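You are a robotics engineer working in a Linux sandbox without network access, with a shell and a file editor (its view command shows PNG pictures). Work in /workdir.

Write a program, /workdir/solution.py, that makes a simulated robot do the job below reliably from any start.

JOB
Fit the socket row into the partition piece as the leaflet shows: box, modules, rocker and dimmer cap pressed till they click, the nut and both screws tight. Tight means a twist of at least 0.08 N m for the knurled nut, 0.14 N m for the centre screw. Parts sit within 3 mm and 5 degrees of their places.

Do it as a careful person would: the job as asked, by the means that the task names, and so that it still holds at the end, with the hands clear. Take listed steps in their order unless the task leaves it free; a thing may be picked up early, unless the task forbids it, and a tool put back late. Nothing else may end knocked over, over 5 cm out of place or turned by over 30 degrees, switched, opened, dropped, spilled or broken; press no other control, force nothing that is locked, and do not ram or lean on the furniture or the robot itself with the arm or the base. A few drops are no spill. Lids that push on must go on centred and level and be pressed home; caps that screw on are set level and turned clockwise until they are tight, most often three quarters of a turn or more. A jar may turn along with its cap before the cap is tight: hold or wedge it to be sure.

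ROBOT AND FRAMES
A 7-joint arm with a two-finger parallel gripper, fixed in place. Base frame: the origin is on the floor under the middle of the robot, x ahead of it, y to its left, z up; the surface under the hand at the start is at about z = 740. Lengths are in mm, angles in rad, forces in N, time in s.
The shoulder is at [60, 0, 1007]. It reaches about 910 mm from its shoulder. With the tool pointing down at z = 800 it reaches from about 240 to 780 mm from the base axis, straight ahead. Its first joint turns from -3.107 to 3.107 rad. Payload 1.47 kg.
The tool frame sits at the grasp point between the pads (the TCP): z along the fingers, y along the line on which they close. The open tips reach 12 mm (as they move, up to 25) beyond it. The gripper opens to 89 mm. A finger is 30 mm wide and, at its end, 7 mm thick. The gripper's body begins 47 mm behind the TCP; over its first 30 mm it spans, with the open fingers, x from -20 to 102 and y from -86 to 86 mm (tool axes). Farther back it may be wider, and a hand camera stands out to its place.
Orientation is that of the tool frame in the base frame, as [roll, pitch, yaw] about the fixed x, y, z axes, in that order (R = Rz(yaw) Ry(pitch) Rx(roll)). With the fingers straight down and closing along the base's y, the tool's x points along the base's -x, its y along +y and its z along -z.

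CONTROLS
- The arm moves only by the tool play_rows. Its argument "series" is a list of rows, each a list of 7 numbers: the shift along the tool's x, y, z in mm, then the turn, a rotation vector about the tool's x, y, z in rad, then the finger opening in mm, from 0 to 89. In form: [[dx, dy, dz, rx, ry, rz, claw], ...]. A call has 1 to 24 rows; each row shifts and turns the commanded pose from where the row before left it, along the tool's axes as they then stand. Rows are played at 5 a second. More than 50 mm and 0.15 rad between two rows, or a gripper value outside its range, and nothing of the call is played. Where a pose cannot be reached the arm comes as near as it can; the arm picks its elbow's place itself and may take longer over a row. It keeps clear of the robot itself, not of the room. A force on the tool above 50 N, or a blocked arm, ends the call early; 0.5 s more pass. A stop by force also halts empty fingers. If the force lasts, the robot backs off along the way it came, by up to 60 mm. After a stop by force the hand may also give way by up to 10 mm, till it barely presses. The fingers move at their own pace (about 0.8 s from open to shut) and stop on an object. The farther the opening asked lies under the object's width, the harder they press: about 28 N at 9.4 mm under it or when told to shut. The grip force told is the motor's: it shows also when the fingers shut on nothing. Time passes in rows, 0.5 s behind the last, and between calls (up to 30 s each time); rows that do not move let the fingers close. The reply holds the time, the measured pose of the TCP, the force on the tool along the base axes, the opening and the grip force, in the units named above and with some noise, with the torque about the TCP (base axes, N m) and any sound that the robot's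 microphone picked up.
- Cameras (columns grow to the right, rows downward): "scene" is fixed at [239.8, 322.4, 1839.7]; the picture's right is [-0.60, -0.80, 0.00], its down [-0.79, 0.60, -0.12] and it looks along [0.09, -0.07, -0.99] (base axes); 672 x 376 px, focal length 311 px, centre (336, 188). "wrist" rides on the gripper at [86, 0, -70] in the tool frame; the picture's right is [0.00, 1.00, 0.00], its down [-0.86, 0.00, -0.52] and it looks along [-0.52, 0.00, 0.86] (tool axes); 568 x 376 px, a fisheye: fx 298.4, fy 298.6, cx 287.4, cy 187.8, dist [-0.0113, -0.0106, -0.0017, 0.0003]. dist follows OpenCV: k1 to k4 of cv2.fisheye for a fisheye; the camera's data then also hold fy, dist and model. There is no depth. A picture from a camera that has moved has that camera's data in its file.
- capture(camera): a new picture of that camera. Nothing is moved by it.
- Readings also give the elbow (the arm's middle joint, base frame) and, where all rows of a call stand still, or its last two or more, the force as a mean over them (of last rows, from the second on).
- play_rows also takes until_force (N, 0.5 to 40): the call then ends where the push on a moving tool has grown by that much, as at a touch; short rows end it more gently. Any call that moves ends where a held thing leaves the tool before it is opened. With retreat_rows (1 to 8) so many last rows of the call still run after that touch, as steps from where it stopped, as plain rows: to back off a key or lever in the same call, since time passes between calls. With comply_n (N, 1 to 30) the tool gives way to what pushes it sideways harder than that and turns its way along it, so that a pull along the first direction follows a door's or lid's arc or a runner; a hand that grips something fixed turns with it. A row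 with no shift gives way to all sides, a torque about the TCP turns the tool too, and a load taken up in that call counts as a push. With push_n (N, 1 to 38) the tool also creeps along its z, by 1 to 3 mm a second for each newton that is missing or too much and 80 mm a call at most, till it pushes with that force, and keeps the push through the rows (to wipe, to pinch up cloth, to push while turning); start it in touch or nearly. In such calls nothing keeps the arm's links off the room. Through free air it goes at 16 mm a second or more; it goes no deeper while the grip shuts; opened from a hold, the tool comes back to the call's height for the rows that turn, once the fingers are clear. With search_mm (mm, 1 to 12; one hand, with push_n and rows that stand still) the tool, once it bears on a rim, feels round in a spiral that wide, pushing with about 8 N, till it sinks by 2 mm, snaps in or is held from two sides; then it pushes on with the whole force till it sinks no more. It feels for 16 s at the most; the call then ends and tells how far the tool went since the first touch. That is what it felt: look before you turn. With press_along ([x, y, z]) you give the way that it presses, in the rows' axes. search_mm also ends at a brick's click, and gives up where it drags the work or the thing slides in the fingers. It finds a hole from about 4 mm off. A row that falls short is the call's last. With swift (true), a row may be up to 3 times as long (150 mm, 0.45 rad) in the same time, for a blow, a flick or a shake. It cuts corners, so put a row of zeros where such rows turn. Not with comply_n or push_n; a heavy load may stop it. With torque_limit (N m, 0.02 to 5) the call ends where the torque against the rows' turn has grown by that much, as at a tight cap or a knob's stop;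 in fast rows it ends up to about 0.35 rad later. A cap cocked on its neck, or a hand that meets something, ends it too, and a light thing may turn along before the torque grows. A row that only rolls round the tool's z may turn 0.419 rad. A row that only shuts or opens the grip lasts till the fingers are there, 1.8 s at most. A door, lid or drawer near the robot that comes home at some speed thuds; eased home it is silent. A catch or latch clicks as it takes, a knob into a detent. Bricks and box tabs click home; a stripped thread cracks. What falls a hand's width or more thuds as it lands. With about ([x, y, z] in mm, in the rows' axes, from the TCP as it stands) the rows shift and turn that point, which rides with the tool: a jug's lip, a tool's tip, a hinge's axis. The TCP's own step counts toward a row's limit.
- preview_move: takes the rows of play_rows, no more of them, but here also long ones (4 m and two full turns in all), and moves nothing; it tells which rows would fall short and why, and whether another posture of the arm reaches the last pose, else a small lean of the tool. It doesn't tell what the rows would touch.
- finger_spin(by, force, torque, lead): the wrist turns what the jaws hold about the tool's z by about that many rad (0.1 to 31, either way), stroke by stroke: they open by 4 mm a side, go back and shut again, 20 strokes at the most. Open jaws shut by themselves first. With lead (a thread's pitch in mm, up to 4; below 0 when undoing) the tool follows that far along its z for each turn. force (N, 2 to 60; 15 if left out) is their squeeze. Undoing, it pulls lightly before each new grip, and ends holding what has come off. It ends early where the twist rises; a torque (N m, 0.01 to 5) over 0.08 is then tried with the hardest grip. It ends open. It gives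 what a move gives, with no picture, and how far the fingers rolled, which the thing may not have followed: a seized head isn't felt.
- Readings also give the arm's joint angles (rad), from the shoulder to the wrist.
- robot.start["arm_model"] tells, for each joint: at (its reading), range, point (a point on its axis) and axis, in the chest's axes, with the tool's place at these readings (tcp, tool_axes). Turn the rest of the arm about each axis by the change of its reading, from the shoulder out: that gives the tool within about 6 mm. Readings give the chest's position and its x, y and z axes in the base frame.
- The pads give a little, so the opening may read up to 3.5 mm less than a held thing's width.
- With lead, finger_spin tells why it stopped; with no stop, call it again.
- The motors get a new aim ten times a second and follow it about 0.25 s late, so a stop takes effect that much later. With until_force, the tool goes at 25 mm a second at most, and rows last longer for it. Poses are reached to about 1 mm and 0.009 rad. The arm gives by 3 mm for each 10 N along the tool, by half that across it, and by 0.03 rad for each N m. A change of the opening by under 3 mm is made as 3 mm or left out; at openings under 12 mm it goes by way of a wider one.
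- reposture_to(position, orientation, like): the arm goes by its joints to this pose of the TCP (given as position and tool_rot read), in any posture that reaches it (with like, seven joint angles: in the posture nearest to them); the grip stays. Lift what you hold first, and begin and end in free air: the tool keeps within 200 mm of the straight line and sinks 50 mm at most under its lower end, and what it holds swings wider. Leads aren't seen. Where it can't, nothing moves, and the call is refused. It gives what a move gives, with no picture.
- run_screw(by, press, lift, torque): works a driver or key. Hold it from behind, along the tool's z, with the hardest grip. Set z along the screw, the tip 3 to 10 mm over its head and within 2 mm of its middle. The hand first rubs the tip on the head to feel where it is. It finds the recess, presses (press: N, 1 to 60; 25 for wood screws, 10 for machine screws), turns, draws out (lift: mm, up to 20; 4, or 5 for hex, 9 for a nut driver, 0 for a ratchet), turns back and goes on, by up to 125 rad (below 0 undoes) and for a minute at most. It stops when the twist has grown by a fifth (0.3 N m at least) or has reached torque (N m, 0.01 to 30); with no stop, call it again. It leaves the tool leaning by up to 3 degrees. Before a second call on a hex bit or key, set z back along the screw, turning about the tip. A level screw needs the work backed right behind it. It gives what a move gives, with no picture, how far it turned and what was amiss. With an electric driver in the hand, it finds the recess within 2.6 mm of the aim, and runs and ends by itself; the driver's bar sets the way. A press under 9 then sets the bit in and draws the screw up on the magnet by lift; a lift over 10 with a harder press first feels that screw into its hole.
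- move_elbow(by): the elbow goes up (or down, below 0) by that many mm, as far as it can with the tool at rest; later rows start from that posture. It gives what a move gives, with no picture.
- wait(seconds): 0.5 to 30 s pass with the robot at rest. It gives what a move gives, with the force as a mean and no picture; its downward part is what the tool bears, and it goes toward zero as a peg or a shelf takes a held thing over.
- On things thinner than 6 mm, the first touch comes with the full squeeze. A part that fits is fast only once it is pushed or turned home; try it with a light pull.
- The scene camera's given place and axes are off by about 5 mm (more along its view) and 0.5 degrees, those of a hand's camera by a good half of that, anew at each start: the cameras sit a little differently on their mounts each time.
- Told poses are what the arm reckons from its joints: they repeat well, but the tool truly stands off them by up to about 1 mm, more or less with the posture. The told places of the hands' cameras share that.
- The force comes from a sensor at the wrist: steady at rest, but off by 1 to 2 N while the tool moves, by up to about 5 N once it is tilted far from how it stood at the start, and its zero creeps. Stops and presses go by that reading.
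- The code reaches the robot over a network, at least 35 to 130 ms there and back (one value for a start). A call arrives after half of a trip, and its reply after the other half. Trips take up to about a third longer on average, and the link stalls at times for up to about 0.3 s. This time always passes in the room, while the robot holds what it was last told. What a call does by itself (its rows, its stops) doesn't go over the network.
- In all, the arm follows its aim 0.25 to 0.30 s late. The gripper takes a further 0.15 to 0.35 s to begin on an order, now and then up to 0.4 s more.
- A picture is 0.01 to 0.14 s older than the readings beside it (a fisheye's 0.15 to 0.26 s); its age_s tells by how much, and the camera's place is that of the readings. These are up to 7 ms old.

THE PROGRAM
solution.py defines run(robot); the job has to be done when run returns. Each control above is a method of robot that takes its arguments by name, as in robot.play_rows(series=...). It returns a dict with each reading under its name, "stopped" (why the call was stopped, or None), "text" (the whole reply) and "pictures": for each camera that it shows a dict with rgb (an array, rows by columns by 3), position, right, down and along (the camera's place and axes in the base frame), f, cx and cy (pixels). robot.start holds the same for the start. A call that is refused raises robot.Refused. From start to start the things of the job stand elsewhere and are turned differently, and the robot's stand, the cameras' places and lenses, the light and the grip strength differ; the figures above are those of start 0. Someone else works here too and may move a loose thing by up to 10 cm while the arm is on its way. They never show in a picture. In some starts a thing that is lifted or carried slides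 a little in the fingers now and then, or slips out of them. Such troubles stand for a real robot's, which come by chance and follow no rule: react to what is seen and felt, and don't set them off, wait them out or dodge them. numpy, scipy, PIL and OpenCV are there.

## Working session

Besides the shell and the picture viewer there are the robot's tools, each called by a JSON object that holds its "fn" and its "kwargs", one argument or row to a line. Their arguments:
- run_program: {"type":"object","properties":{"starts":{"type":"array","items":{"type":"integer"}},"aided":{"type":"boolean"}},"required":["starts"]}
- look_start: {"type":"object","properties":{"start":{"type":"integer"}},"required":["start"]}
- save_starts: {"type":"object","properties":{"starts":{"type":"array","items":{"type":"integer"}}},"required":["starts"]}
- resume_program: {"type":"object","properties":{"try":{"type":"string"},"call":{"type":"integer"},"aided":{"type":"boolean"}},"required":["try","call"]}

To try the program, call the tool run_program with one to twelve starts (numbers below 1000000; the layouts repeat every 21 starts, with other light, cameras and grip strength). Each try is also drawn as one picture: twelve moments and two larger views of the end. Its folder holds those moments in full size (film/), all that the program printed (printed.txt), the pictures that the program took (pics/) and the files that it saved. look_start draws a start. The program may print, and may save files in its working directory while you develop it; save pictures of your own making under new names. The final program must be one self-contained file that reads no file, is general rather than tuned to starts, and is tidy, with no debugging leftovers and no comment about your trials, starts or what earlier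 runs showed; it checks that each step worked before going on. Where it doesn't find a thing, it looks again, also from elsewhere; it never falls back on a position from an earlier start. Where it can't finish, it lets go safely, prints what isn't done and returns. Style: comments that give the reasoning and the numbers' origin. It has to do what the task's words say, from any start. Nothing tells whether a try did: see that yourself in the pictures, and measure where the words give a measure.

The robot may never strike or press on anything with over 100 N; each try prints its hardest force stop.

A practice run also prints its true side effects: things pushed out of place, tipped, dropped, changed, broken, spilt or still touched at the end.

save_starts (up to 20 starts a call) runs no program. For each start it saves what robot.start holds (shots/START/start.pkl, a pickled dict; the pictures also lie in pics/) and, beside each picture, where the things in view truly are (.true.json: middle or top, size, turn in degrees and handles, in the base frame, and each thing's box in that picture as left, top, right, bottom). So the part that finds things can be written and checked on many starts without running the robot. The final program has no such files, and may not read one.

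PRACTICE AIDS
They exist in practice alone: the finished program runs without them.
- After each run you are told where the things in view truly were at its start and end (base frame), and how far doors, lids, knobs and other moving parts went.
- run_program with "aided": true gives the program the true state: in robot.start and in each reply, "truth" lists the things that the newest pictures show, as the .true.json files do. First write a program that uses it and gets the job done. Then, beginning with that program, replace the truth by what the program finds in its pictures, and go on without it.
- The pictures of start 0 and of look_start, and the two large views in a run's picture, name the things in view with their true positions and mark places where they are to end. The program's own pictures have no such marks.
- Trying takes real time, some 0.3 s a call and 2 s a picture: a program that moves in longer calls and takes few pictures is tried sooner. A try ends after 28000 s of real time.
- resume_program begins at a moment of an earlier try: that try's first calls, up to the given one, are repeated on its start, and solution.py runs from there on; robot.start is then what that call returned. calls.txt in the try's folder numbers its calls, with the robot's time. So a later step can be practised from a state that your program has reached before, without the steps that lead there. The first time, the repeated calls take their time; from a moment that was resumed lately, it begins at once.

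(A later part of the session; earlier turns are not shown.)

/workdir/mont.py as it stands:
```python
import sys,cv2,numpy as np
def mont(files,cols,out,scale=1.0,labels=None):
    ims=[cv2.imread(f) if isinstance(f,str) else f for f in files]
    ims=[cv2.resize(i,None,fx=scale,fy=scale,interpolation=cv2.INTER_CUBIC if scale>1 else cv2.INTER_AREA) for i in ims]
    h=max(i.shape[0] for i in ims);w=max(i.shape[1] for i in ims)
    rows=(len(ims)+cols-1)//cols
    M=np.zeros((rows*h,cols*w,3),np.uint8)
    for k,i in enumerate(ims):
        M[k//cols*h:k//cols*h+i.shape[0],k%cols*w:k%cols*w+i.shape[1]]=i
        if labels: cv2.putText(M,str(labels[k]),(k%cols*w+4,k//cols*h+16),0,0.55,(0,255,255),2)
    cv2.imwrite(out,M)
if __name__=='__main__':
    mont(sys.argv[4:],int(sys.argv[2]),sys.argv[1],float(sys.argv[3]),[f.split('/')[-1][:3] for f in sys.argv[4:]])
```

{"fn": "run_program", "kwargs": {
  "starts": [54,55,56,57,58,59,60,61,63,64,65,66],
  "aided": true
}}

```text
start 54: the program ran to its end; ended at 1195 s after 606 calls; force stops 0; side effects: fitting rack tipped; cu earth tipped; fitting rack was pushed out of place; fitting rack power was pushed out of place; cu earth was pushed out of place; picture: runs/049_start54/film.png
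truly, at the start (base frame, mm): four-way frame middle [252.0, 493.0, 746.0], turned 50.0 degrees; socket cover middle [92.0, 476.0, 747.0], turned 50.0 degrees; data cover middle [221.0, 626.0, 747.0], turned -55.0 degrees; dimmer cover middle [144.0, 566.0, 744.0], turned -39.0 degrees; cavity box middle [350.0, 212.0, 765.0], turned -38.0 degrees; power module middle [531.0, 94.0, 759.0], turned 65.0 degrees; data module middle [565.0, -21.0, 759.0], turned -56.0 degrees; switch module middle [664.0, 78.0, 759.0], turned 39.0 degrees; dimmer module middle [462.0, 28.0, 770.0], turned -43.0 degrees; switch rocker middle [332.0, 750.0, 747.0], turned -64.0 degrees; knurled nut middle [362.0, 407.0, 744.0], turned 74.0 degrees; dimmer cap middle [639.0, 234.0, 751.0], turned 36.0 degrees; electric cross screwdriver middle [188.0, 724.0, 899.0], turned 45.0 degrees; cross screwdriver middle [66.0, 587.0, 755.0], turned 45.0 degrees; way bar (green end pushed in: it drives in; red: o middle [192.0, 721.0, 848.0], slid to 5.0 (shut -5.0, open 5.0); blank module middle [-27.0, 621.0, 779.0], turned -45.0 degrees
truly, at the end (base frame, mm): four-way frame middle [428.0, 343.0, 809.0], turned -45.0 degrees; socket cover middle [352.0, 418.0, 817.0], turned 135.0 degrees; data cover middle [402.0, 368.0, 817.0], turned 135.0 degrees; dimmer cover middle [144.0, 566.0, 744.0], turned -39.0 degrees; switch module middle [453.0, 318.0, 797.0], turned -45.0 degrees; dimmer module middle [503.0, 268.0, 808.0], turned -45.0 degrees; switch rocker middle [332.0, 750.0, 747.0], turned -64.0 degrees; knurled nut middle [223.0, 336.0, 744.0], turned 172.0 degrees; dimmer cap middle [639.0, 234.0, 751.0], turned 36.0 degrees; centre screw middle [403.0, 368.0, 819.0], turned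 152.0 degrees; centre screw middle [353.0, 418.0, 819.0], turned 123.0 degrees; cross screwdriver middle [66.0, 587.0, 755.0], turned 45.0 degrees; blank module middle [-27.0, 621.0, 779.0], turned -45.0 degrees; coffee machine breaker middle [26.0, 738.0, 783.0], turned -45.0 degrees; power breaker middle [-62.0, 656.0, 783.0], turned -45.0 degrees; tool block middle [138.0, 789.0, 777.0], turned 18.0 degrees
truly, parts that move: way bar (green end pushed in: it drives in; red: o slides from -5 (shut) to 5 (open) mm: 5 at the start, 5 to 5 on the way, 5 at the end; electric cross screwdriver shaft turns from 0 (shut) to 360 (open) degrees: -0 at the start, -0 to -0 on the way, -0 at the end
TROUBLE there is no room to grip the driver
TROUBLE there is no room to grip the driver
TROUBLE there is no room to grip the driver
TROUBLE there is no room to grip the driver
FAILED tightening the screws there is no room to grip the driver

start 55: the program ran to its end; ended at 1418 s after 895 calls; force stops 0; side effects: none; picture: runs/049_start55/film.png
truly, at the start (base frame, mm): four-way frame middle [282.0, 533.0, 746.0], turned 39.0 degrees; socket cover middle [87.0, 506.0, 747.0], turned 164.0 degrees; data cover middle [273.0, 674.0, 747.0], turned -55.0 degrees; dimmer cover middle [190.0, 604.0, 744.0], turned -42.0 degrees; cavity box middle [357.0, 249.0, 765.0], turned -41.0 degrees; power module middle [621.0, 150.0, 759.0], turned -103.0 degrees; data module middle [613.0, -7.0, 759.0], turned -52.0 degrees; switch module middle [807.0, 259.0, 759.0], turned -24.0 degrees; dimmer module middle [541.0, 60.0, 770.0], turned -59.0 degrees; switch rocker middle [515.0, 524.0, 747.0], turned -169.0 degrees; knurled nut middle [649.0,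 284.0, 744.0], turned -112.0 degrees; dimmer cap middle [500.0, 358.0, 751.0], turned -160.0 degrees
truly, at the end (base frame, mm): four-way frame middle [463.0, 378.0, 809.0], turned -45.0 degrees; socket cover middle [403.0, 454.0, 823.0], turned 132.0 degrees; data cover middle [438.0, 403.0, 817.0], turned 135.0 degrees; dimmer cover middle [190.0, 604.0, 744.0], turned -42.0 degrees; power module middle [388.0, 454.0, 797.0], turned -45.0 degrees; switch module middle [488.0, 353.0, 797.0], turned -45.0 degrees; dimmer module middle [539.0, 303.0, 808.0], turned -45.0 degrees; switch rocker middle [515.0, 524.0, 747.0], turned -169.0 degrees; knurled nut middle [649.0, 284.0, 744.0], turned -112.0 degrees; dimmer cap middle [527.0, 159.0, 751.0], turned -70.0 degrees; centre screw middle [438.0, 403.0, 819.0], turned 136.0 degrees; centre screw middle [255.0, 375.0, 743.0], turned 86.0 degrees; cross screwdriver middle [70.0, 628.0, 755.0], turned 48.0 degrees; way bar (green end pushed in: it drives in; red: o middle [227.0, 756.0, 848.0], slid to 5.0 (shut -5.0, open 5.0); blank module middle [9.0, 656.0, 779.0], turned -45.0 degrees; electric cross screwdriver middle [224.0, 759.0, 899.0], turned 45.0 degrees
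truly, parts that move: way bar (green end pushed in: it drives in; red: o slides from -5 (shut) to 5 (open) mm: 5 at the start, 5 to 5 on the way, 5 at the end; electric cross screwdriver shaft turns from 0 (shut) to 360 (open) degrees: -0 at the start, -0 to -0 on the way, -0 at the end
TROUBLE a thing slipped out of the fingers
TROUBLE in recover a thing slipped out of the fingers
TROUBLE the screw does not go into its hole
TROUBLE the screw does not go into its hole
TROUBLE the screw does not go into its hole
TROUBLE the screw does not go into its hole
FAILED the socket cover's screw the screw does not go into its hole

start 56: the program ran to its end; ended at 1965 s after 946 calls; force stops 0; side effects: none; picture: runs/049_start56/film.png
truly, at the start (base frame, mm): four-way frame middle [460.0, 185.0, 746.0], turned 0.0 degrees; socket cover middle [351.0, 66.0, 747.0], turned -102.0 degrees; data cover middle [486.0, 289.0, 747.0], turned -83.0 degrees; dimmer cover middle [392.0, 311.0, 744.0], turned 152.0 degrees; cavity box middle [355.0, -132.0, 765.0], turned 78.0 degrees; power module middle [479.0, -289.0, 759.0], turned 88.0 degrees; data module middle [337.0, -418.0, 759.0], turned 159.0 degrees; switch module middle [602.0, -291.0, 759.0], turned -62.0 degrees; dimmer module middle [447.0, -388.0, 770.0], turned -11.0 degrees; switch rocker middle [784.0, 219.0, 747.0], turned -165.0 degrees; knurled nut middle [686.0, -304.0, 744.0], turned 126.0 degrees; dimmer cap middle [626.0, -18.0, 751.0], turned 55.0 degrees
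truly, at the end (base frame, mm): four-way frame middle [495.0, -60.0, 809.0], turned 90.0 degrees; socket cover middle [495.0, 46.0, 817.0], turned -90.0 degrees; data cover middle [495.0, -24.0, 817.0], turned -90.0 degrees; dimmer cover middle [495.0, -167.0, 814.0], turned 90.0 degrees; switch rocker middle [495.0, -96.0, 817.0], turned -90.0 degrees; dimmer cap middle [495.0, -166.0, 831.0], turned 83.0 degrees; centre screw middle [495.0, 46.0, 816.0], turned 94.0 degrees; centre screw middle [495.0, -24.0, 816.0], turned 89.0 degrees; socket row leaflet middle [827.0, -122.0, 873.0], turned -91.0 degrees
truly, parts that move: way bar (green end pushed in: it drives in; red: o slides from -5 (shut) to 5 (open) mm: 5 at the start, 5 to 5 on the way, 5 at the end; electric cross screwdriver shaft turns from 0 (shut) to 360 (open) degrees: -0 at the start, -3043 to -0 on the way, -3043 at the end
TROUBLE a thing slipped out of the fingers
TROUBLE a thing slipped out of the fingers
TROUBLE a thing slipped out of the fingers
TROUBLE a thing slipped out of the fingers
TROUBLE a thing slipped out of the fingers
ALL DONE

start 57: the program ran to its end; ended at 1394 s after 738 calls; force stops 0; side effects: none; picture: runs/049_start57/film.png
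truly, at the start (base frame, mm): four-way frame middle [324.0, 431.0, 746.0], turned 43.0 degrees; socket cover middle [183.0, 456.0, 747.0], turned 151.0 degrees; data cover middle [379.0, 640.0, 747.0], turned -13.0 degrees; dimmer cover middle [260.0, 540.0, 744.0], turned -13.0 degrees; cavity box middle [417.0, 203.0, 765.0], turned -47.0 degrees; power module middle [689.0, 87.0, 759.0], turned -66.0 degrees; data module middle [645.0, -48.0, 759.0], turned -137.0 degrees; switch module middle [853.0, 184.0, 759.0], turned -158.0 degrees; dimmer module middle [573.0, 39.0, 770.0], turned -88.0 degrees; switch rocker middle [466.0, 571.0, 747.0], turned -134.0 degrees; knurled nut middle [772.0, 284.0, 744.0], turned 20.0 degrees; dimmer cap middle [655.0, 385.0, 751.0], turned -24.0 degrees; electric cross screwdriver middle [294.0, 689.0, 899.0], turned 45.0 degrees; way bar (green end pushed in: it drives in; red: o middle [298.0, 685.0, 848.0], slid to 5.0 (shut -5.0, open 5.0); cross screwdriver middle [166.0, 551.0, 755.0], turned 44.0 degrees; blank module middle [79.0, 585.0, 779.0], turned -45.0 degrees
truly, at the end (base frame, mm): four-way frame middle [534.0, 307.0, 809.0], turned -45.0 degrees; socket cover middle [459.0, 382.0, 817.0], turned 135.0 degrees; data cover middle [509.0, 332.0, 817.0], turned -45.0 degrees; dimmer cover middle [610.0, 232.0, 815.0], turned -45.0 degrees; switch rocker middle [559.0, 282.0, 817.0], turned 135.0 degrees; dimmer cap middle [609.0, 232.0, 831.0], turned -27.0 degrees; centre screw middle [509.0, 333.0, 816.0], turned 149.0 degrees; centre screw middle [459.0, 383.0, 816.0], turned 116.0 degrees; socket row leaflet middle [796.0, 494.0, 873.0], turned -50.0 degrees
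truly, parts that move: way bar (green end pushed in: it drives in; red: o slides from -5 (shut) to 5 (open) mm: 5 at the start, 5 to 5 on the way, 5 at the end; electric cross screwdriver shaft turns from 0 (shut) to 360 (open) degrees: -0 at the start, -2999.3 to -0 on the way, -2999.2 at the end
ALL DONE

start 58: the program ran to its end; ended at 1216 s after 657 calls; force stops 0; side effects: none; picture: runs/049_start58/film.png
truly, at the start (base frame, mm): four-way frame middle [441.0, 223.0, 746.0], turned 5.0 degrees; socket cover middle [364.0, 337.0, 747.0], turned -93.0 degrees; data cover middle [581.0, 331.0, 747.0], turned -91.0 degrees; dimmer cover middle [750.0, 300.0, 744.0], turned -30.0 degrees; cavity box middle [340.0, -48.0, 765.0], turned -84.0 degrees; power module middle [529.0, -239.0, 759.0], turned -83.0 degrees; data module middle [341.0, -353.0, 759.0], turned 49.0 degrees; switch module middle [493.0, -384.0, 759.0], turned -86.0 degrees; dimmer module middle [345.0, -247.0, 770.0], turned -91.0 degrees; switch rocker middle [612.0, 22.0, 747.0], turned 121.0 degrees; knurled nut middle [653.0, -374.0, 744.0], turned -106.0 degrees; dimmer cap middle [622.0, -244.0, 751.0], turned 13.0 degrees
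truly, at the end (base frame, mm): four-way frame middle [495.0, -10.0, 809.0], turned -90.0 degrees; socket cover middle [495.0, 96.0, 817.0], turned -90.0 degrees; data cover middle [495.0, 25.0, 817.0], turned 90.0 degrees; dimmer cover middle [495.0, -116.0, 815.0], turned -90.0 degrees; switch rocker middle [495.0, -45.0, 817.0], turned 90.0 degrees; dimmer cap middle [495.0, -116.0, 831.0], turned 27.0 degrees; centre screw middle [495.0, 97.0, 816.0], turned 74.0 degrees; centre screw middle [495.0, 26.0, 816.0], turned 106.0 degrees; socket row leaflet middle [773.0, -18.0, 873.0], turned -87.0 degrees
truly, parts that move: way bar (green end pushed in: it drives in; red: o slides from -5 (shut) to 5 (open) mm: 5 at the start, 5 to 5 on the way, 5 at the end; electric cross screwdriver shaft turns from 0 (shut) to 360 (open) degrees: -0 at the start, -2996.9 to -0 on the way, -2996.9 at the end
ALL DONE

start 59: the program ran to its end; ended at 1241 s after 676 calls; force stops 0; side effects: none; picture: runs/049_start59/film.png
truly, at the start (base frame, mm): four-way frame middle [236.0, 515.0, 746.0], turned 44.0 degrees; socket cover middle [52.0, 493.0, 747.0], turned 130.0 degrees; data cover middle [279.0, 695.0, 747.0], turned -60.0 degrees; dimmer cover middle [135.0, 544.0, 744.0], turned -23.0 degrees; cavity box middle [277.0, 243.0, 765.0], turned -43.0 degrees; power module middle [554.0, 113.0, 759.0], turned -36.0 degrees; data module middle [559.0, -42.0, 759.0], turned 7.0 degrees; switch module middle [649.0, 61.0, 759.0], turned -123.0 degrees; dimmer module middle [822.0, 276.0, 770.0], turned -64.0 degrees; switch rocker middle [393.0, 719.0, 747.0], turned -74.0 degrees; knurled nut middle [729.0, 114.0, 744.0], turned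 -137.0 degrees; dimmer cap middle [629.0, 259.0, 751.0], turned -120.0 degrees; socket row leaflet middle [654.0, 530.0, 873.0], turned -40.0 degrees; electric cross screwdriver middle [188.0, 724.0, 899.0], turned 45.0 degrees
truly, at the end (base frame, mm): four-way frame middle [428.0, 343.0, 809.0], turned -45.0 degrees; socket cover middle [353.0, 418.0, 817.0], turned 135.0 degrees; data cover middle [403.0, 368.0, 817.0], turned 135.0 degrees; dimmer cover middle [503.0, 267.0, 814.0], turned -45.0 degrees; switch rocker middle [453.0, 318.0, 817.0], turned 135.0 degrees; dimmer cap middle [503.0, 268.0, 831.0], turned -105.0 degrees; centre screw middle [403.0, 368.0, 816.0], turned 149.0 degrees; centre screw middle [353.0, 418.0, 816.0], turned 150.0 degrees; socket row leaflet middle [654.0, 530.0, 873.0], turned -40.0 degrees
truly, parts that move: way bar (green end pushed in: it drives in; red: o slides from -5 (shut) to 5 (open) mm: 5 at the start, 5 to 5 on the way, 5 at the end; electric cross screwdriver shaft turns from 0 (shut) to 360 (open) degrees: -0 at the start, -3055.9 to -0 on the way, -3052.3 at the end
ALL DONE

start 60: the program ran to its end; ended at 1200 s after 659 calls; force stops 0; side effects: none; picture: runs/049_start60/film.png
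truly, at the start (base frame, mm): four-way frame middle [527.0, -194.0, 746.0], turned -46.0 degrees; socket cover middle [493.0, -23.0, 747.0], turned 159.0 degrees; data cover middle [658.0, -175.0, 747.0], turned -150.0 degrees; dimmer cover middle [590.0, -117.0, 744.0], turned 21.0 degrees; cavity box middle [235.0, -263.0, 765.0], turned -132.0 degrees; power module middle [101.0, -585.0, 759.0], turned 94.0 degrees; data module middle [307.0, -743.0, 759.0], turned 125.0 degrees; switch module middle [1.0, -513.0, 759.0], turned -72.0 degrees; dimmer module middle [113.0, -450.0, 770.0], turned -141.0 degrees; switch rocker middle [785.0, -262.0, 747.0], turned 136.0 degrees; knurled nut middle [51.0, -643.0, 744.0], turned -37.0 degrees; dimmer cap middle [341.0, -569.0, 751.0], turned -29.0 degrees; centre screw middle [341.0, -355.0, 744.0], turned -137.0 degrees; centre screw middle [272.0, -590.0, 744.0], turned -10.0 degrees; socket row leaflet middle [622.0, -532.0, 873.0], turned -129.0 degrees; electric cross screwdriver middle [724.0, -117.0, 899.0], turned -45.0 degrees
truly, at the end (base frame, mm): four-way frame middle [343.0, -357.0, 809.0], turned -135.0 degrees; socket cover middle [418.0, -282.0, 817.0], turned -135.0 degrees; data cover middle [368.0, -332.0, 817.0], turned -135.0 degrees; dimmer cover middle [268.0, -432.0, 815.0], turned -45.0 degrees; switch rocker middle [318.0, -382.0, 817.0], turned 45.0 degrees; dimmer cap middle [268.0, -432.0, 831.0], turned -29.0 degrees; centre screw middle [368.0, -332.0, 816.0], turned 30.0 degrees; centre screw middle [418.0, -282.0, 816.0], turned 46.0 degrees; socket row leaflet middle [622.0, -532.0, 873.0], turned -129.0 degrees
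truly, parts that move: way bar (green end pushed in: it drives in; red: o slides from -5 (shut) to 5 (open) mm: 5 at the start, 5 to 5 on the way, 5 at the end; electric cross screwdriver shaft turns from 0 (shut) to 360 (open) degrees: -0 at the start, -2980.2 to -0 on the way, -2980.2 at the end
ALL DONE

start 61: the program ran to its end; ended at 1716 s after 899 calls; force stops 0; side effects: none; picture: runs/049_start61/film.png
truly, at the start (base frame, mm): four-way frame middle [318.0, 514.0, 746.0], turned 40.0 degrees; socket cover middle [143.0, 486.0, 747.0], turned -51.0 degrees; data cover middle [236.0, 577.0, 747.0], turned -45.0 degrees; dimmer cover middle [424.0, 732.0, 744.0], turned 59.0 degrees; cavity box middle [428.0, 209.0, 765.0], turned -51.0 degrees; power module middle [822.0, 143.0, 759.0], turned -91.0 degrees; data module middle [674.0, 199.0, 759.0], turned 142.0 degrees; switch module middle [733.0, 54.0, 759.0], turned 42.0 degrees; dimmer module middle [609.0, 68.0, 770.0], turned 41.0 degrees; switch rocker middle [467.0, 655.0, 747.0], turned -24.0 degrees; knurled nut middle [652.0, -53.0, 744.0], turned 130.0 degrees; dimmer cap middle [543.0, 2.0, 751.0], turned -105.0 degrees; cross screwdriver middle [131.0, 593.0, 755.0], turned 33.0 degrees; blank module middle [44.0, 621.0, 779.0], turned -45.0 degrees; electric cross screwdriver middle [259.0, 724.0, 899.0], turned 45.0 degrees; power breaker middle [9.0, 656.0, 783.0], turned -45.0 degrees
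truly, at the end (base frame, mm): four-way frame middle [498.0, 343.0, 809.0], turned -45.0 degrees; socket cover middle [423.0, 418.0, 817.0], turned -45.0 degrees; data cover middle [473.0, 368.0, 817.0], turned -44.0 degrees; dimmer cover middle [574.0, 267.0, 815.0], turned 45.0 degrees; switch rocker middle [524.0, 318.0, 817.0], turned -44.0 degrees; dimmer cap middle [574.0, 268.0, 831.0], turned -75.0 degrees; centre screw middle [423.0, 418.0, 816.0], turned 114.0 degrees; centre screw middle [473.0, 368.0, 816.0], turned 142.0 degrees; socket row leaflet middle [738.0, 489.0, 873.0], turned -37.0 degrees
truly, parts that move: way bar (green end pushed in: it drives in; red: o slides from -5 (shut) to 5 (open) mm: 5 at the start, 5 to 5 on the way, 5 at the end; electric cross screwdriver shaft turns from 0 (shut) to 360 (open) degrees: -0 at the start, -2912 to -0 on the way, -2912 at the end
TROUBLE a thing slipped out of the fingers
TROUBLE a thing slipped out of the fingers
ALL DONE

start 63: the program ran to its end; ended at 1462 s after 661 calls; force stops 0; side effects: fitting rack tipped; cu earth tipped; fitting rack power was pushed out of place; fitting rack was pushed out of place; cu earth was pushed out of place; picture: runs/049_start63/film.png
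truly, at the start (base frame, mm): four-way frame middle [301.0, 491.0, 746.0], turned 45.0 degrees; socket cover middle [133.0, 484.0, 747.0], turned -127.0 degrees; data cover middle [477.0, 686.0, 747.0], turned 157.0 degrees; dimmer cover middle [196.0, 547.0, 744.0], turned 127.0 degrees; cavity box middle [406.0, 239.0, 765.0], turned -42.0 degrees; power module middle [619.0, 126.0, 759.0], turned 34.0 degrees; data module middle [634.0, -10.0, 759.0], turned -53.0 degrees; switch module middle [703.0, 211.0, 759.0], turned -46.0 degrees; dimmer module middle [549.0, 42.0, 770.0], turned 34.0 degrees; switch rocker middle [260.0, 603.0, 747.0], turned -18.0 degrees; knurled nut middle [857.0, 166.0, 744.0], turned 60.0 degrees; dimmer cap middle [678.0, 303.0, 751.0], turned 79.0 degrees; electric cross screwdriver middle [259.0, 724.0, 899.0], turned 45.0 degrees; cross screwdriver middle [112.0, 592.0, 755.0], turned 47.0 degrees; way bar (green end pushed in: it drives in; red: o middle [262.0, 721.0, 848.0], slid to 5.0 (shut -5.0, open 5.0); blank module middle [44.0, 621.0, 779.0], turned -45.0 degrees
truly, at the end (base frame, mm): four-way frame middle [499.0, 343.0, 809.0], turned -45.0 degrees; socket cover middle [423.0, 419.0, 817.0], turned -45.0 degrees; data cover middle [474.0, 368.0, 817.0], turned 135.0 degrees; dimmer cover middle [196.0, 547.0, 744.0], turned 127.0 degrees; switch module middle [524.0, 318.0, 797.0], turned -44.0 degrees; dimmer module middle [574.0, 268.0, 808.0], turned -45.0 degrees; switch rocker middle [260.0, 603.0, 747.0], turned -18.0 degrees; knurled nut middle [857.0, 166.0, 744.0], turned 60.0 degrees; dimmer cap middle [678.0, 303.0, 751.0], turned 79.0 degrees; centre screw middle [423.0, 418.0, 819.0], turned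 151.0 degrees; centre screw middle [473.0, 368.0, 819.0], turned 148.0 degrees
truly, parts that move: way bar (green end pushed in: it drives in; red: o slides from -5 (shut) to 5 (open) mm: 5 at the start, 5 to 5 on the way, 5 at the end; electric cross screwdriver shaft turns from 0 (shut) to 360 (open) degrees: -0 at the start, -0 to -0 on the way, -0 at the end
TROUBLE there is no room to grip the driver
TROUBLE there is no room to grip the driver
TROUBLE there is no room to grip the driver
TROUBLE there is no room to grip the driver
FAILED tightening the screws there is no room to grip the driver

start 64: the program ran to its end; ended at 1098 s after 586 calls; force stops 0; side effects: none; picture: runs/049_start64/film.png
truly, at the start (base frame, mm): four-way frame middle [434.0, 228.0, 746.0], turned -9.0 degrees; socket cover middle [342.0, 369.0, 747.0], turned -72.0 degrees; data cover middle [620.0, 341.0, 747.0], turned -100.0 degrees; dimmer cover middle [489.0, 343.0, 744.0], turned -99.0 degrees; cavity box middle [341.0, -58.0, 765.0], turned -87.0 degrees; power module middle [457.0, -218.0, 759.0], turned -164.0 degrees; data module middle [349.0, -361.0, 759.0], turned -89.0 degrees; switch module middle [454.0, -336.0, 759.0], turned 72.0 degrees; dimmer module middle [335.0, -261.0, 770.0], turned -95.0 degrees; switch rocker middle [622.0, 113.0, 747.0], turned -2.0 degrees; knurled nut middle [638.0, -395.0, 744.0], turned 67.0 degrees; dimmer cap middle [503.0, -30.0, 751.0], turned -130.0 degrees; centre screw middle [289.0, -322.0, 744.0], turned 101.0 degrees; centre screw middle [575.0, -358.0, 744.0], turned 142.0 degrees; electric cross screwdriver middle [595.0, 429.0, 899.0], turned 0.0 degrees; socket row leaflet middle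 [805.0, 26.0, 873.0], turned -81.0 degrees
truly, at the end (base frame, mm): four-way frame middle [495.0, -10.0, 809.0], turned -90.0 degrees; socket cover middle [495.0, 96.0, 817.0], turned -90.0 degrees; data cover middle [495.0, 25.0, 817.0], turned 91.0 degrees; dimmer cover middle [495.0, -116.0, 814.0], turned 180.0 degrees; switch rocker middle [494.0, -45.0, 817.0], turned -90.0 degrees; dimmer cap middle [495.0, -117.0, 831.0], turned -175.0 degrees; centre screw middle [495.0, 97.0, 816.0], turned 95.0 degrees; centre screw middle [495.0, 26.0, 816.0], turned 89.0 degrees; socket row leaflet middle [805.0, 26.0, 873.0], turned -81.0 degrees
truly, parts that move: way bar (green end pushed in: it drives in; red: o slides from -5 (shut) to 5 (open) mm: 5 at the start, 5 to 5 on the way, 5 at the end; electric cross screwdriver shaft turns from 0 (shut) to 360 (open) degrees: -0 at the start, -2976.5 to -0 on the way, -2976.5 at the end
ALL DONE

start 65: the program ran to its end; ended at 1136 s after 611 calls; force stops 0; side effects: none; picture: runs/049_start65/film.png
truly, at the start (base frame, mm): four-way frame middle [436.0, 235.0, 746.0], turned -180.0 degrees; socket cover middle [333.0, 343.0, 747.0], turned -66.0 degrees; data cover middle [643.0, 148.0, 747.0], turned 88.0 degrees; dimmer cover middle [666.0, 344.0, 744.0], turned -163.0 degrees; cavity box middle [343.0, -4.0, 765.0], turned -93.0 degrees; power module middle [436.0, -262.0, 759.0], turned 101.0 degrees; data module middle [310.0, -375.0, 759.0], turned 141.0 degrees; switch module middle [431.0, -376.0, 759.0], turned 138.0 degrees; dimmer module middle [329.0, -223.0, 770.0], turned -96.0 degrees; switch rocker middle [634.0, 7.0, 747.0], turned 18.0 degrees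; knurled nut middle [500.0, -111.0, 744.0], turned 120.0 degrees; dimmer cap middle [627.0, -292.0, 751.0], turned -60.0 degrees; centre screw middle [310.0, -289.0, 744.0], turned 125.0 degrees
truly, at the end (base frame, mm): four-way frame middle [495.0, -10.0, 809.0], turned 90.0 degrees; socket cover middle [495.0, 96.0, 817.0], turned -89.0 degrees; data cover middle [495.0, 26.0, 817.0], turned 90.0 degrees; dimmer cover middle [495.0, -116.0, 815.0], turned 0.0 degrees; switch rocker middle [495.0, -46.0, 817.0], turned -89.0 degrees; dimmer cap middle [495.0, -116.0, 831.0], turned -90.0 degrees; centre screw middle [495.0, 25.0, 816.0], turned 90.0 degrees; centre screw middle [495.0, 97.0, 816.0], turned 91.0 degrees; socket row leaflet middle [821.0, -55.0, 873.0], turned -97.0 degrees
truly, parts that move: way bar (green end pushed in: it drives in; red: o slides from -5 (shut) to 5 (open) mm: 5 at the start, 5 to 5 on the way, 5 at the end; electric cross screwdriver shaft turns from 0 (shut) to 360 (open) degrees: -0 at the start, -2980.6 to -0 on the way, -2980.6 at the end
ALL DONE

start 66: the program ran to its end; ended at 1307 s after 705 calls; force stops 0; side effects: none; picture: runs/049_start66/film.png
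truly, at the start (base frame, mm): four-way frame middle [200.0, 524.0, 746.0], turned 46.0 degrees; socket cover middle [49.0, 515.0, 747.0], turned -87.0 degrees; data cover middle [219.0, 692.0, 747.0], turned -17.0 degrees; dimmer cover middle [92.0, 591.0, 744.0], turned -48.0 degrees; cavity box middle [264.0, 283.0, 765.0], turned -48.0 degrees; power module middle [425.0, 153.0, 759.0], turned -143.0 degrees; data module middle [533.0, 12.0, 759.0], turned -39.0 degrees; switch module middle [578.0, 115.0, 759.0], turned -51.0 degrees; dimmer module middle [789.0, 312.0, 770.0], turned 7.0 degrees; switch rocker middle [334.0, 707.0, 747.0], turned -107.0 degrees; knurled nut middle [538.0, 382.0, 744.0], turned -62.0 degrees; dimmer cap middle [368.0, 399.0, 751.0], turned 118.0 degrees
truly, at the end (base frame, mm): four-way frame middle [392.0, 378.0, 809.0], turned 135.0 degrees; socket cover middle [317.0, 454.0, 817.0], turned -46.0 degrees; data cover middle [368.0, 404.0, 817.0], turned -45.0 degrees; dimmer cover middle [468.0, 303.0, 815.0], turned -135.0 degrees; switch rocker middle [417.0, 353.0, 817.0], turned 135.0 degrees; dimmer cap middle [468.0, 303.0, 831.0], turned -92.0 degrees; centre screw middle [317.0, 454.0, 816.0], turned 135.0 degrees; centre screw middle [367.0, 403.0, 816.0], turned 150.0 degrees; socket row leaflet middle [627.0, 589.0, 873.0], turned -40.0 degrees
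truly, parts that move: way bar (green end pushed in: it drives in; red: o slides from -5 (shut) to 5 (open) mm: 5 at the start, 5 to 5 on the way, 5 at the end; electric cross screwdriver shaft turns from 0 (shut) to 360 (open) degrees: -0 at the start, -3044.8 to -0 on the way, -3044.8 at the end
ALL DONE
```

```bash
cd /workdir; for s in 54 63; do grep -a -n -E "tool block|driver" runs/049_start$s/trace.txt | sed -E 's/([0-9]\.[0-9])[0-9]+/\1/g; s/ +/ /g' | head -24 | cut -c1-190; echo; done
```

```text
44:find tool block merit 0.3 share 0.8 475
64:find tool block merit 0.4 share 0.8 486
84:find hand driver merit 0.5 share 0.9 308
98:at tool block [-440.2 99.4 -0.1] -180
99:at driver [-440.2 99.4 -0.1] -180
112:at hand driver [-426.2 -82.9 -0.9] 88
757:grip driver heading 90.0 lean 39.8 opening 58.0 tool [ -0. 1.3 200.0] 42 True cost 0.0
764: fit 156 ['driver'] [188.5 724.0 740.2] [ 0.4 0.0 134.6] share 0.9 n 90 str 0.7
766:grip driver heading 90.0 lean 40.2 opening 58.0 tool [ -0. 1.3 200.0] 42 True cost 0.0
773: fit 157 ['driver'] [187.3 724.0 740.4] [ -0.3 0.2 -124.8] share 0.4 n 89 str 0.2
914:TROUBLE there is no room to grip the driver
917:TROUBLE there is no room to grip the driver
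920:TROUBLE there is no room to grip the driver
923:TROUBLE there is no room to grip the driver

44:find tool block merit 0.3 share 0.7 452
64:find tool block merit 0.3 share 0.8 461
84:find hand driver merit 0.5 share 0.9 307
98:at tool block [-440.7 98.8 0.2] -180
99:at driver [-440.7 98.8 0.2] -180
112:at hand driver [-447.5 -97. -0.3] 91
771:grip driver heading 90.0 lean 39.9 opening 58.0 tool [ -0. 1.3 200.0] 42 True cost 0.0
778: fit 182 ['driver'] [259.2 724.1 739.5] [ -0.0 0.0 133.7] share 0.9 n 78 str 0.6
780:grip driver heading 90.0 lean 39.9 opening 58.0 tool [ -0. 9.3 200.0] 42 False cost 12.0
786: fit 183 ['driver'] [258.9 724.4 739.4] [ 0.0 -0.0 -129. ] share 0.3 n 91 str 0.2
1003:TROUBLE there is no room to grip the driver
1006:TROUBLE there is no room to grip the driver
1009:TROUBLE there is no room to grip the driver
1012:TROUBLE there is no room to grip the driver
```

View /workdir/runs/049_start54/film.png

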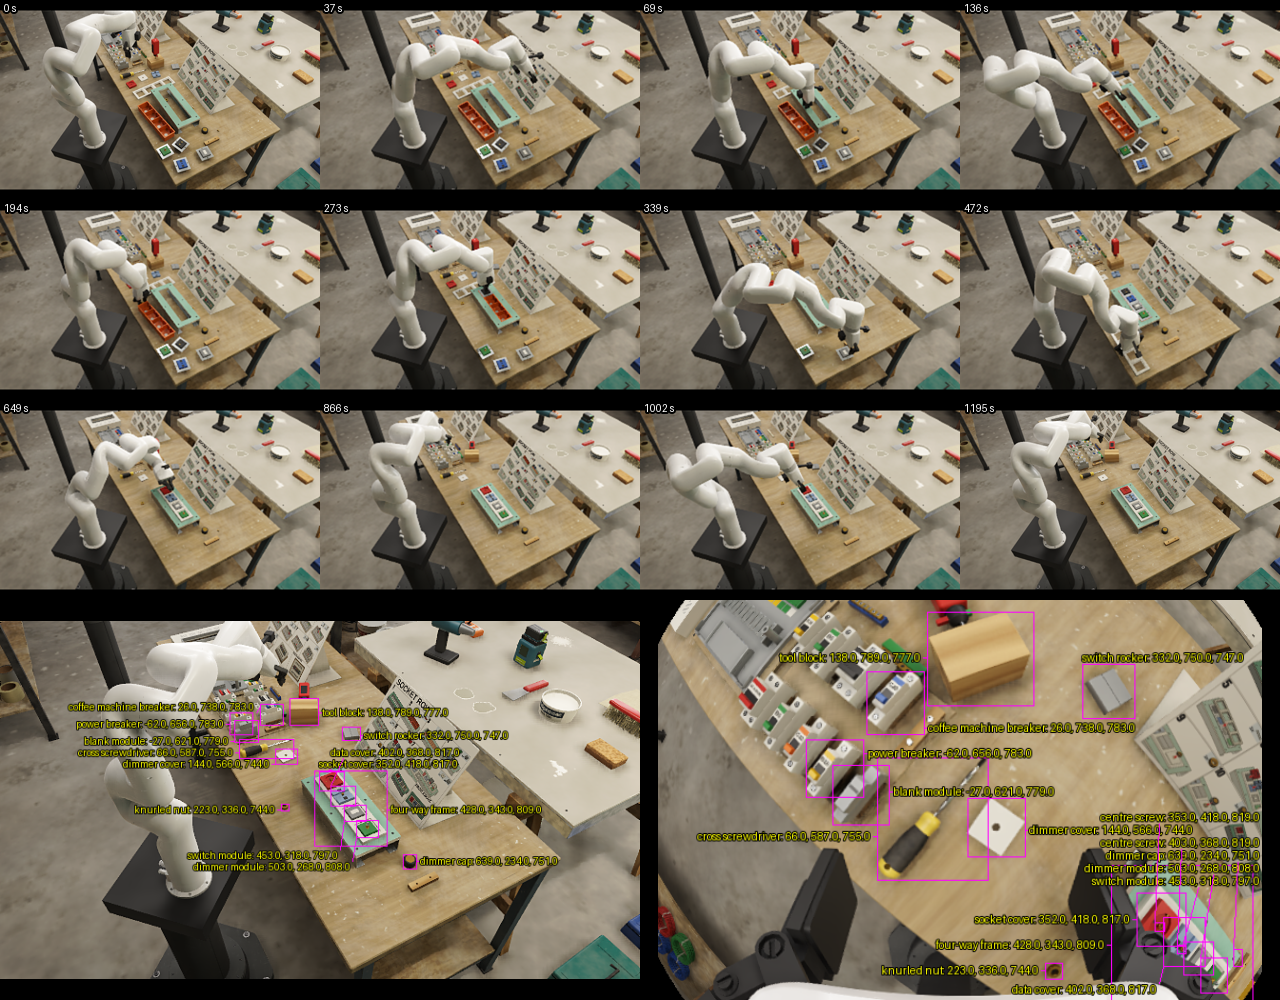

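```bash
cd /workdir && sed -n 755,782p runs/049_start54/trace.txt | sed -E 's/([0-9]\.[0-9][0-9])[0-9]+/\1/g; s/ +/ /g' | cut -c1-200; python3 - <<'EOF'
import cv2,sys
sys.path.insert(0,'/workdir')
from mont import mont
mont([cv2.imread('/workdir/runs/049_start%s_driver.jpg'%f) for f in ('54/fit156','54/fit157','63/fit182','63/fit183')],2,'v/a.png',0.5)
EOF
```

```text
standing 1.22
== saved the socket cover's screw at call 458
grip driver heading 90.0 lean 39.82 opening 58.0 tool [ -0. 1.34 200.09] 42 True cost 0.0
 #459 rows3 t 716.2 [344.1, 404.2, 874.2] F [0.0, 0.0, 0.4] w 88.7 0.0 j3 -0.00 
 #460 reposture_to t 717.2 [344.0, 404.1, 915.0] F [-0.1, 0.2, 0.7] w 88.7 0.1 j3 0.00 
 #461 reposture_to t 720.4 [187.1, 723.1, 1069.9] F [0.7, 0.3, 0.5] w 88.7 0.1 j3 0.04 
 #462 reposture_to t 721.4 [187.8, 722.1, 1029.6] F [0.5, 0.1, 0.0] w 88.7 0.0 j3 0.03 
 #463 rows1 t 722.2 [188.0, 722.2, 1030.3] F [0.4, 0.1, 0.1] w 88.7 0.0 j3 0.03 
 #464 capture 82 None
 fit 156 ['driver'] [188.55 724.09 740.26] [ 0.42 0.06 134.65] share 0.93 n 90 str 0.70
 squared 0.70 0.71
grip driver heading 90.0 lean 40.28 opening 58.0 tool [ -0. 1.34 200.09] 42 True cost 0.0
 #465 rows3 t 724.3 [188.0, 722.1, 1030.2] F [0.5, 0.1, 0.1] w 88.7 0.1 j3 0.03 
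 #466 reposture_to t 726.0 [187.0, 722.0, 1069.3] F [0.5, 0.2, 0.4] w 88.7 0.0 j3 0.06 
 #467 reposture_to t 732.1 [191.0, 722.6, 1070.2] F [-0.7, -0.3, -0.8] w 88.7 0.0 j3 0.01 
 #468 reposture_to t 733.0 [190.0, 723.2, 1030.2] F [0.0, -0.2, -0.3] w 88.7 0.0 j3 0.02 
 #469 rows1 t 733.8 [190.3, 723.2, 1030.1] F [-0.3, 0.0, -0.2] w 88.7 0.1 j3 0.02 
 #470 capture 83 None
 fit 157 ['driver'] [187.36 724.05 740.46] [ -0.34 0.21 -124.88] share 0.42 n 89 str 0.27
 #471 rows3 t 735.1 [190.3, 723.2, 1030.0] F [-0.3, 0.0, -0.1] w 88.7 0.1 j3 0.02 
 #472 reposture_to t 738.0 [88.2, 686.1, 966.2] F [0.0, 0.3, 0.3] w 88.7 0.0 j3 0.03 
 #473 rows1 t 738.8 [88.3, 686.1, 965.7] F [-0.2, 0.3, -0.2] w 88.7 0.1 j3 0.03 
 #474 capture 84 None
 #475 reposture_to t 740.2 [181.2, 586.9, 966.3] F [0.1, 0.4, -0.2] w 88.7 0.2 j3 -0.02 
 #476 rows1 t 741.0 [181.1, 587.9, 965.9] F [0.2, 0.3, -0.4] w 88.7 0.0 j3 -0.02 
 #477 capture 85 None
 #478 reposture_to t 742.5 [277.0, 687.5, 965.5] F [0.5, -0.2, -0.2] w 88.7 0.0 j3 -0.00 
 #479 rows1 t 743.4 [276.2, 687.2, 966.3] F [0.1, 0.0, -0.1] w 88.7 0.0 j3 -0.00 
```

View /workdir/v/a.png

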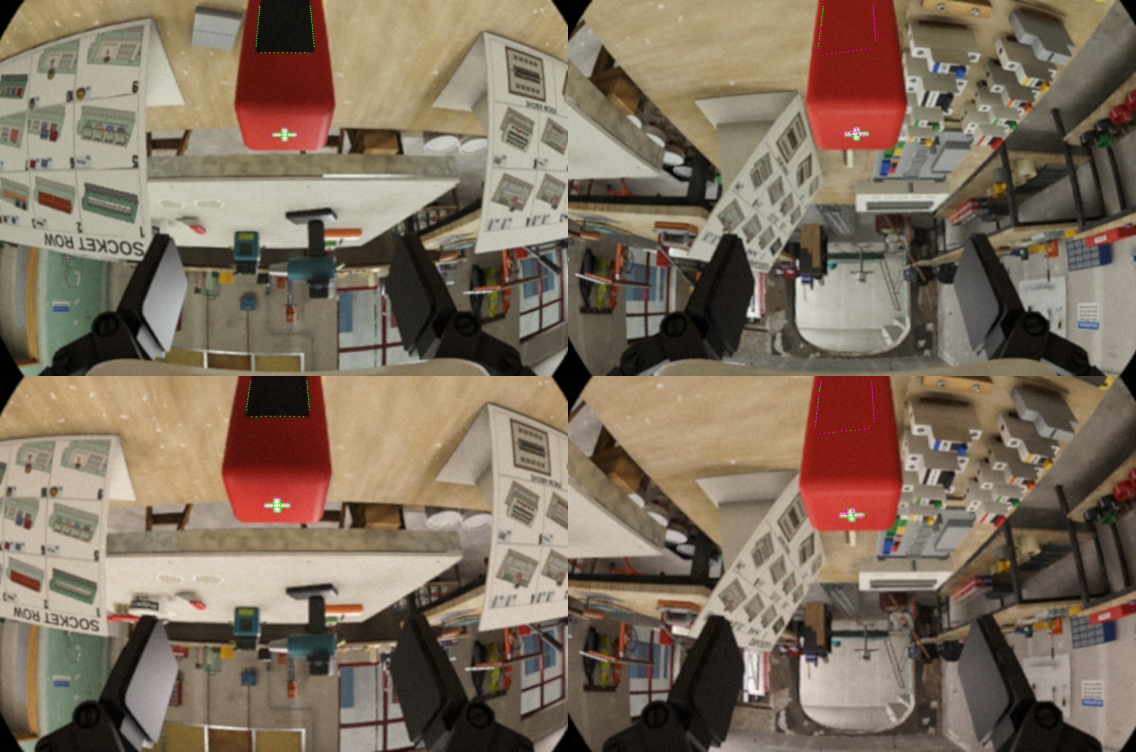

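```bash
cd /workdir && n=$(grep -a -n -m1 "^TROUBLE" runs/049_start55/trace.txt | cut -d: -f1); sed -n "$((n-22)),$((n+22))p" runs/049_start55/trace.txt | sed -E 's/([0-9]\.[0-9][0-9])[0-9]+/\1/g; s/ +/ /g; s/j3 \S+//' | cut -c1-200;  grep -a -E "socket cover off|^pecked|dropped in|standing" runs/049_start55/trace.txt | sed -E 's/([0-9]\.[0-9][0-9])[0-9]+/\1/g; s/ +/ /g' | head -14
```

```text
 #267 reposture_to t 422.0 [215.4, 384.5, 854.9] F [-0.2, -0.3, -0.3] w 23.6 28.0  
 #268 rows1 t 422.8 [215.4, 384.6, 854.9] F [-0.2, -0.3, -0.3] w 23.6 27.3  
 #269 capture 48 frame
 fit 92 ['frame'] [215.36 384.64 829.83] [-0.08 -0.08 90.12] share 0.88 n 404 str 0.71
in hand [ 0.09 0.13 25.07] [-0.15 0.17 89.85]
 #270 rows16 {'until_force': 4} t 426.7 [215.2, 384.8, 777.2] F [-0.1, -0.3, -0.1] w 23.6 28.1  
 #271 rows8 {'until_force': 3} t 428.8 [215.4, 385.2, 765.4] F [-0.5, -1.0, 3.3] w 23.6 28.0  stopped in row 8: FORCE
set down 0.22 roll 0.0 lean 0.20
 #272 rows3 t 430.8 [215.4, 385.1, 765.4] F [-0.2, -0.2, 0.5] w 36.7 0.1  
 #273 rows3 t 432.0 [214.6, 384.4, 805.3] F [-0.3, -0.5, 0.4] w 36.7 0.1  
 #274 rows2 t 433.0 [215.7, 384.3, 855.8] F [-0.4, -0.5, 0.3] w 36.7 0.1  
grip frame heading 0.0 lean 8.53e-07 opening 89 tool [ 0. 0. 16.53] 81 True cost 0.0
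 #275 rows3 t 435.3 [215.6, 384.6, 855.7] F [-0.2, -0.6, 0.5] w 88.7 0.1  
 #276 reposture_to t 437.9 [215.4, 385.0, 846.9] F [-0.1, -0.4, 0.5] w 88.7 0.1  
 #277 rows1 t 438.6 [215.4, 385.0, 847.0] F [-0.1, -0.4, 0.4] w 88.7 0.0  
 #278 capture 49 None
 fit 93 ['frame'] [215.15 385.05 740.43] [ 0.07 -0.08 90.08] share 0.94 n 393 str 0.76
 #279 rows3 t 440.0 [215.4, 385.0, 847.0] F [-0.3, -0.3, 0.5] w 88.7 0.0  
 #280 rows1 t 440.8 [215.0, 384.8, 832.1] F [-0.4, -0.3, 0.5] w 88.7 0.0  
 #281 rows13 {'until_force': 6} t 444.4 [215.0, 384.4, 756.7] F [-0.4, -0.4, 0.4] w 88.7 0.1  
 #282 rows3 t 446.0 [215.1, 384.7, 757.4] F [-0.3, -0.3, 0.5] w 80.8 28.1  
 #283 rows4 t 447.8 [215.1, 384.4, 847.3] F [-0.3, -0.6, 0.4] w 70.4 0.5  stopped in row 4: the held thing left the tool; the commanded pose is now the measured one
TROUBLE a thing slipped out of the fingers
== saved trouble283 at call 283
 #284 rows3 t 448.2 [215.3, 384.6, 847.2] F [-0.3, -0.4, 0.3] w 21.2 2.0  | stopped in row 1: the held thing left the tool; the commanded pose is now the measured one
TROUBLE in recover a thing slipped out of the fingers
 #285 rows3 t 449.4 [215.2, 384.6, 847.2] F [-0.2, -0.3, 0.3] w 0.0 22.4  
 #286 rows3 t 450.9 [215.2, 384.6, 847.2] F [-0.1, -0.2, 0.4] w 16.0 0.1  
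 #287 rows6 t 452.7 [214.8, 384.7, 927.4] F [-0.2, -0.6, 0.5] w 16.0 0.1  
 #288 rows3 t 454.9 [214.8, 384.8, 927.2] F [-0.2, -0.5, 0.5] w 88.7 0.0  
 #289 reposture_to t 456.3 [116.6, 385.8, 974.9] F [-0.3, -0.2, 0.3] w 88.7 0.0  
 #290 rows1 t 457.0 [116.6, 385.8, 974.9] F [-0.3, 0.1, 0.3] w 88.7 0.0  
 #291 capture 50 None
 #292 reposture_to t 458.3 [237.8, 327.8, 986.4] F [-0.6, -0.2, 0.2] w 88.7 0.0  
 #293 rows1 t 459.1 [237.4, 328.0, 986.4] F [-0.6, -0.3, 0.5] w 88.7 0.0  
 #294 capture 51 None
 #295 reposture_to t 460.6 [292.4, 351.9, 966.3] F [-1.4, 0.3, 0.2] w 88.7 0.0  
 #296 rows1 t 461.4 [292.5, 352.1, 966.7] F [-1.2, 0.4, -0.2] w 88.7 0.0  
 #297 capture 52 None
 #298 reposture_to t 463.3 [203.6, 445.7, 966.9] F [-1.1, 0.0, 0.0] w 88.7 0.0  
 #299 rows1 t 464.9 [203.3, 446.8, 966.6] F [-1.0, 0.2, 0.1] w 88.7 0.0  
 #300 capture 53 None
 #301 reposture_to t 466.3 [200.2, 348.8, 966.6] F [-0.9, 0.1, 0.1] w 88.7 0.1  
 #302 rows1 t 467.1 [200.3, 348.7, 966.7] F [-0.9, 0.0, 0.1] w 88.7 0.1  
 #303 capture 54 None
socket cover off its place [ 1.89 0.27 -0.96] [ 0.13 -0.28 -0.42] 0.40
pecked -0.40 [-30.78 0.02 83.97] [-0.01, 0.03, -0.07]
standing 0.91
pecked 12.08 [-101.72 0.28 96.51] [-0.03, 0.03, -0.05]
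pecked 12.18 [-101.86 0.4 96.61] [-0.02, 0.04, -0.06]
pecked 11.78 [-102.5 -0.8 96.21] [-0.02, 0.02, -0.06]
pecked 11.98 [-101.51 0.89 96.41] [-0.04, 0.02, -0.05]
pecked 12.08 [-102. -0.45 96.51] [-0.04, 0.0, -0.07]
pecked 11.88 [-100.66 0.04 96.31] [-0.05, -0.01, -0.03]
pecked 11.98 [-102.78 0.33 96.41] [-0.02, 0.03, -0.06]
pecked 11.88 [-102.29 -1.01 96.31] [-0.04, 0.01, -0.07]
pecked 11.88 [-100.52 0.89 96.31] [-0.04, 0.01, -0.08]
pecked 11.88 [-103.35 0.05 96.31] [-0.05, 0.02, -0.07]
pecked 12.08 [-101.15 -0.17 96.51] [-0.03, 0.03, -0.07]
```

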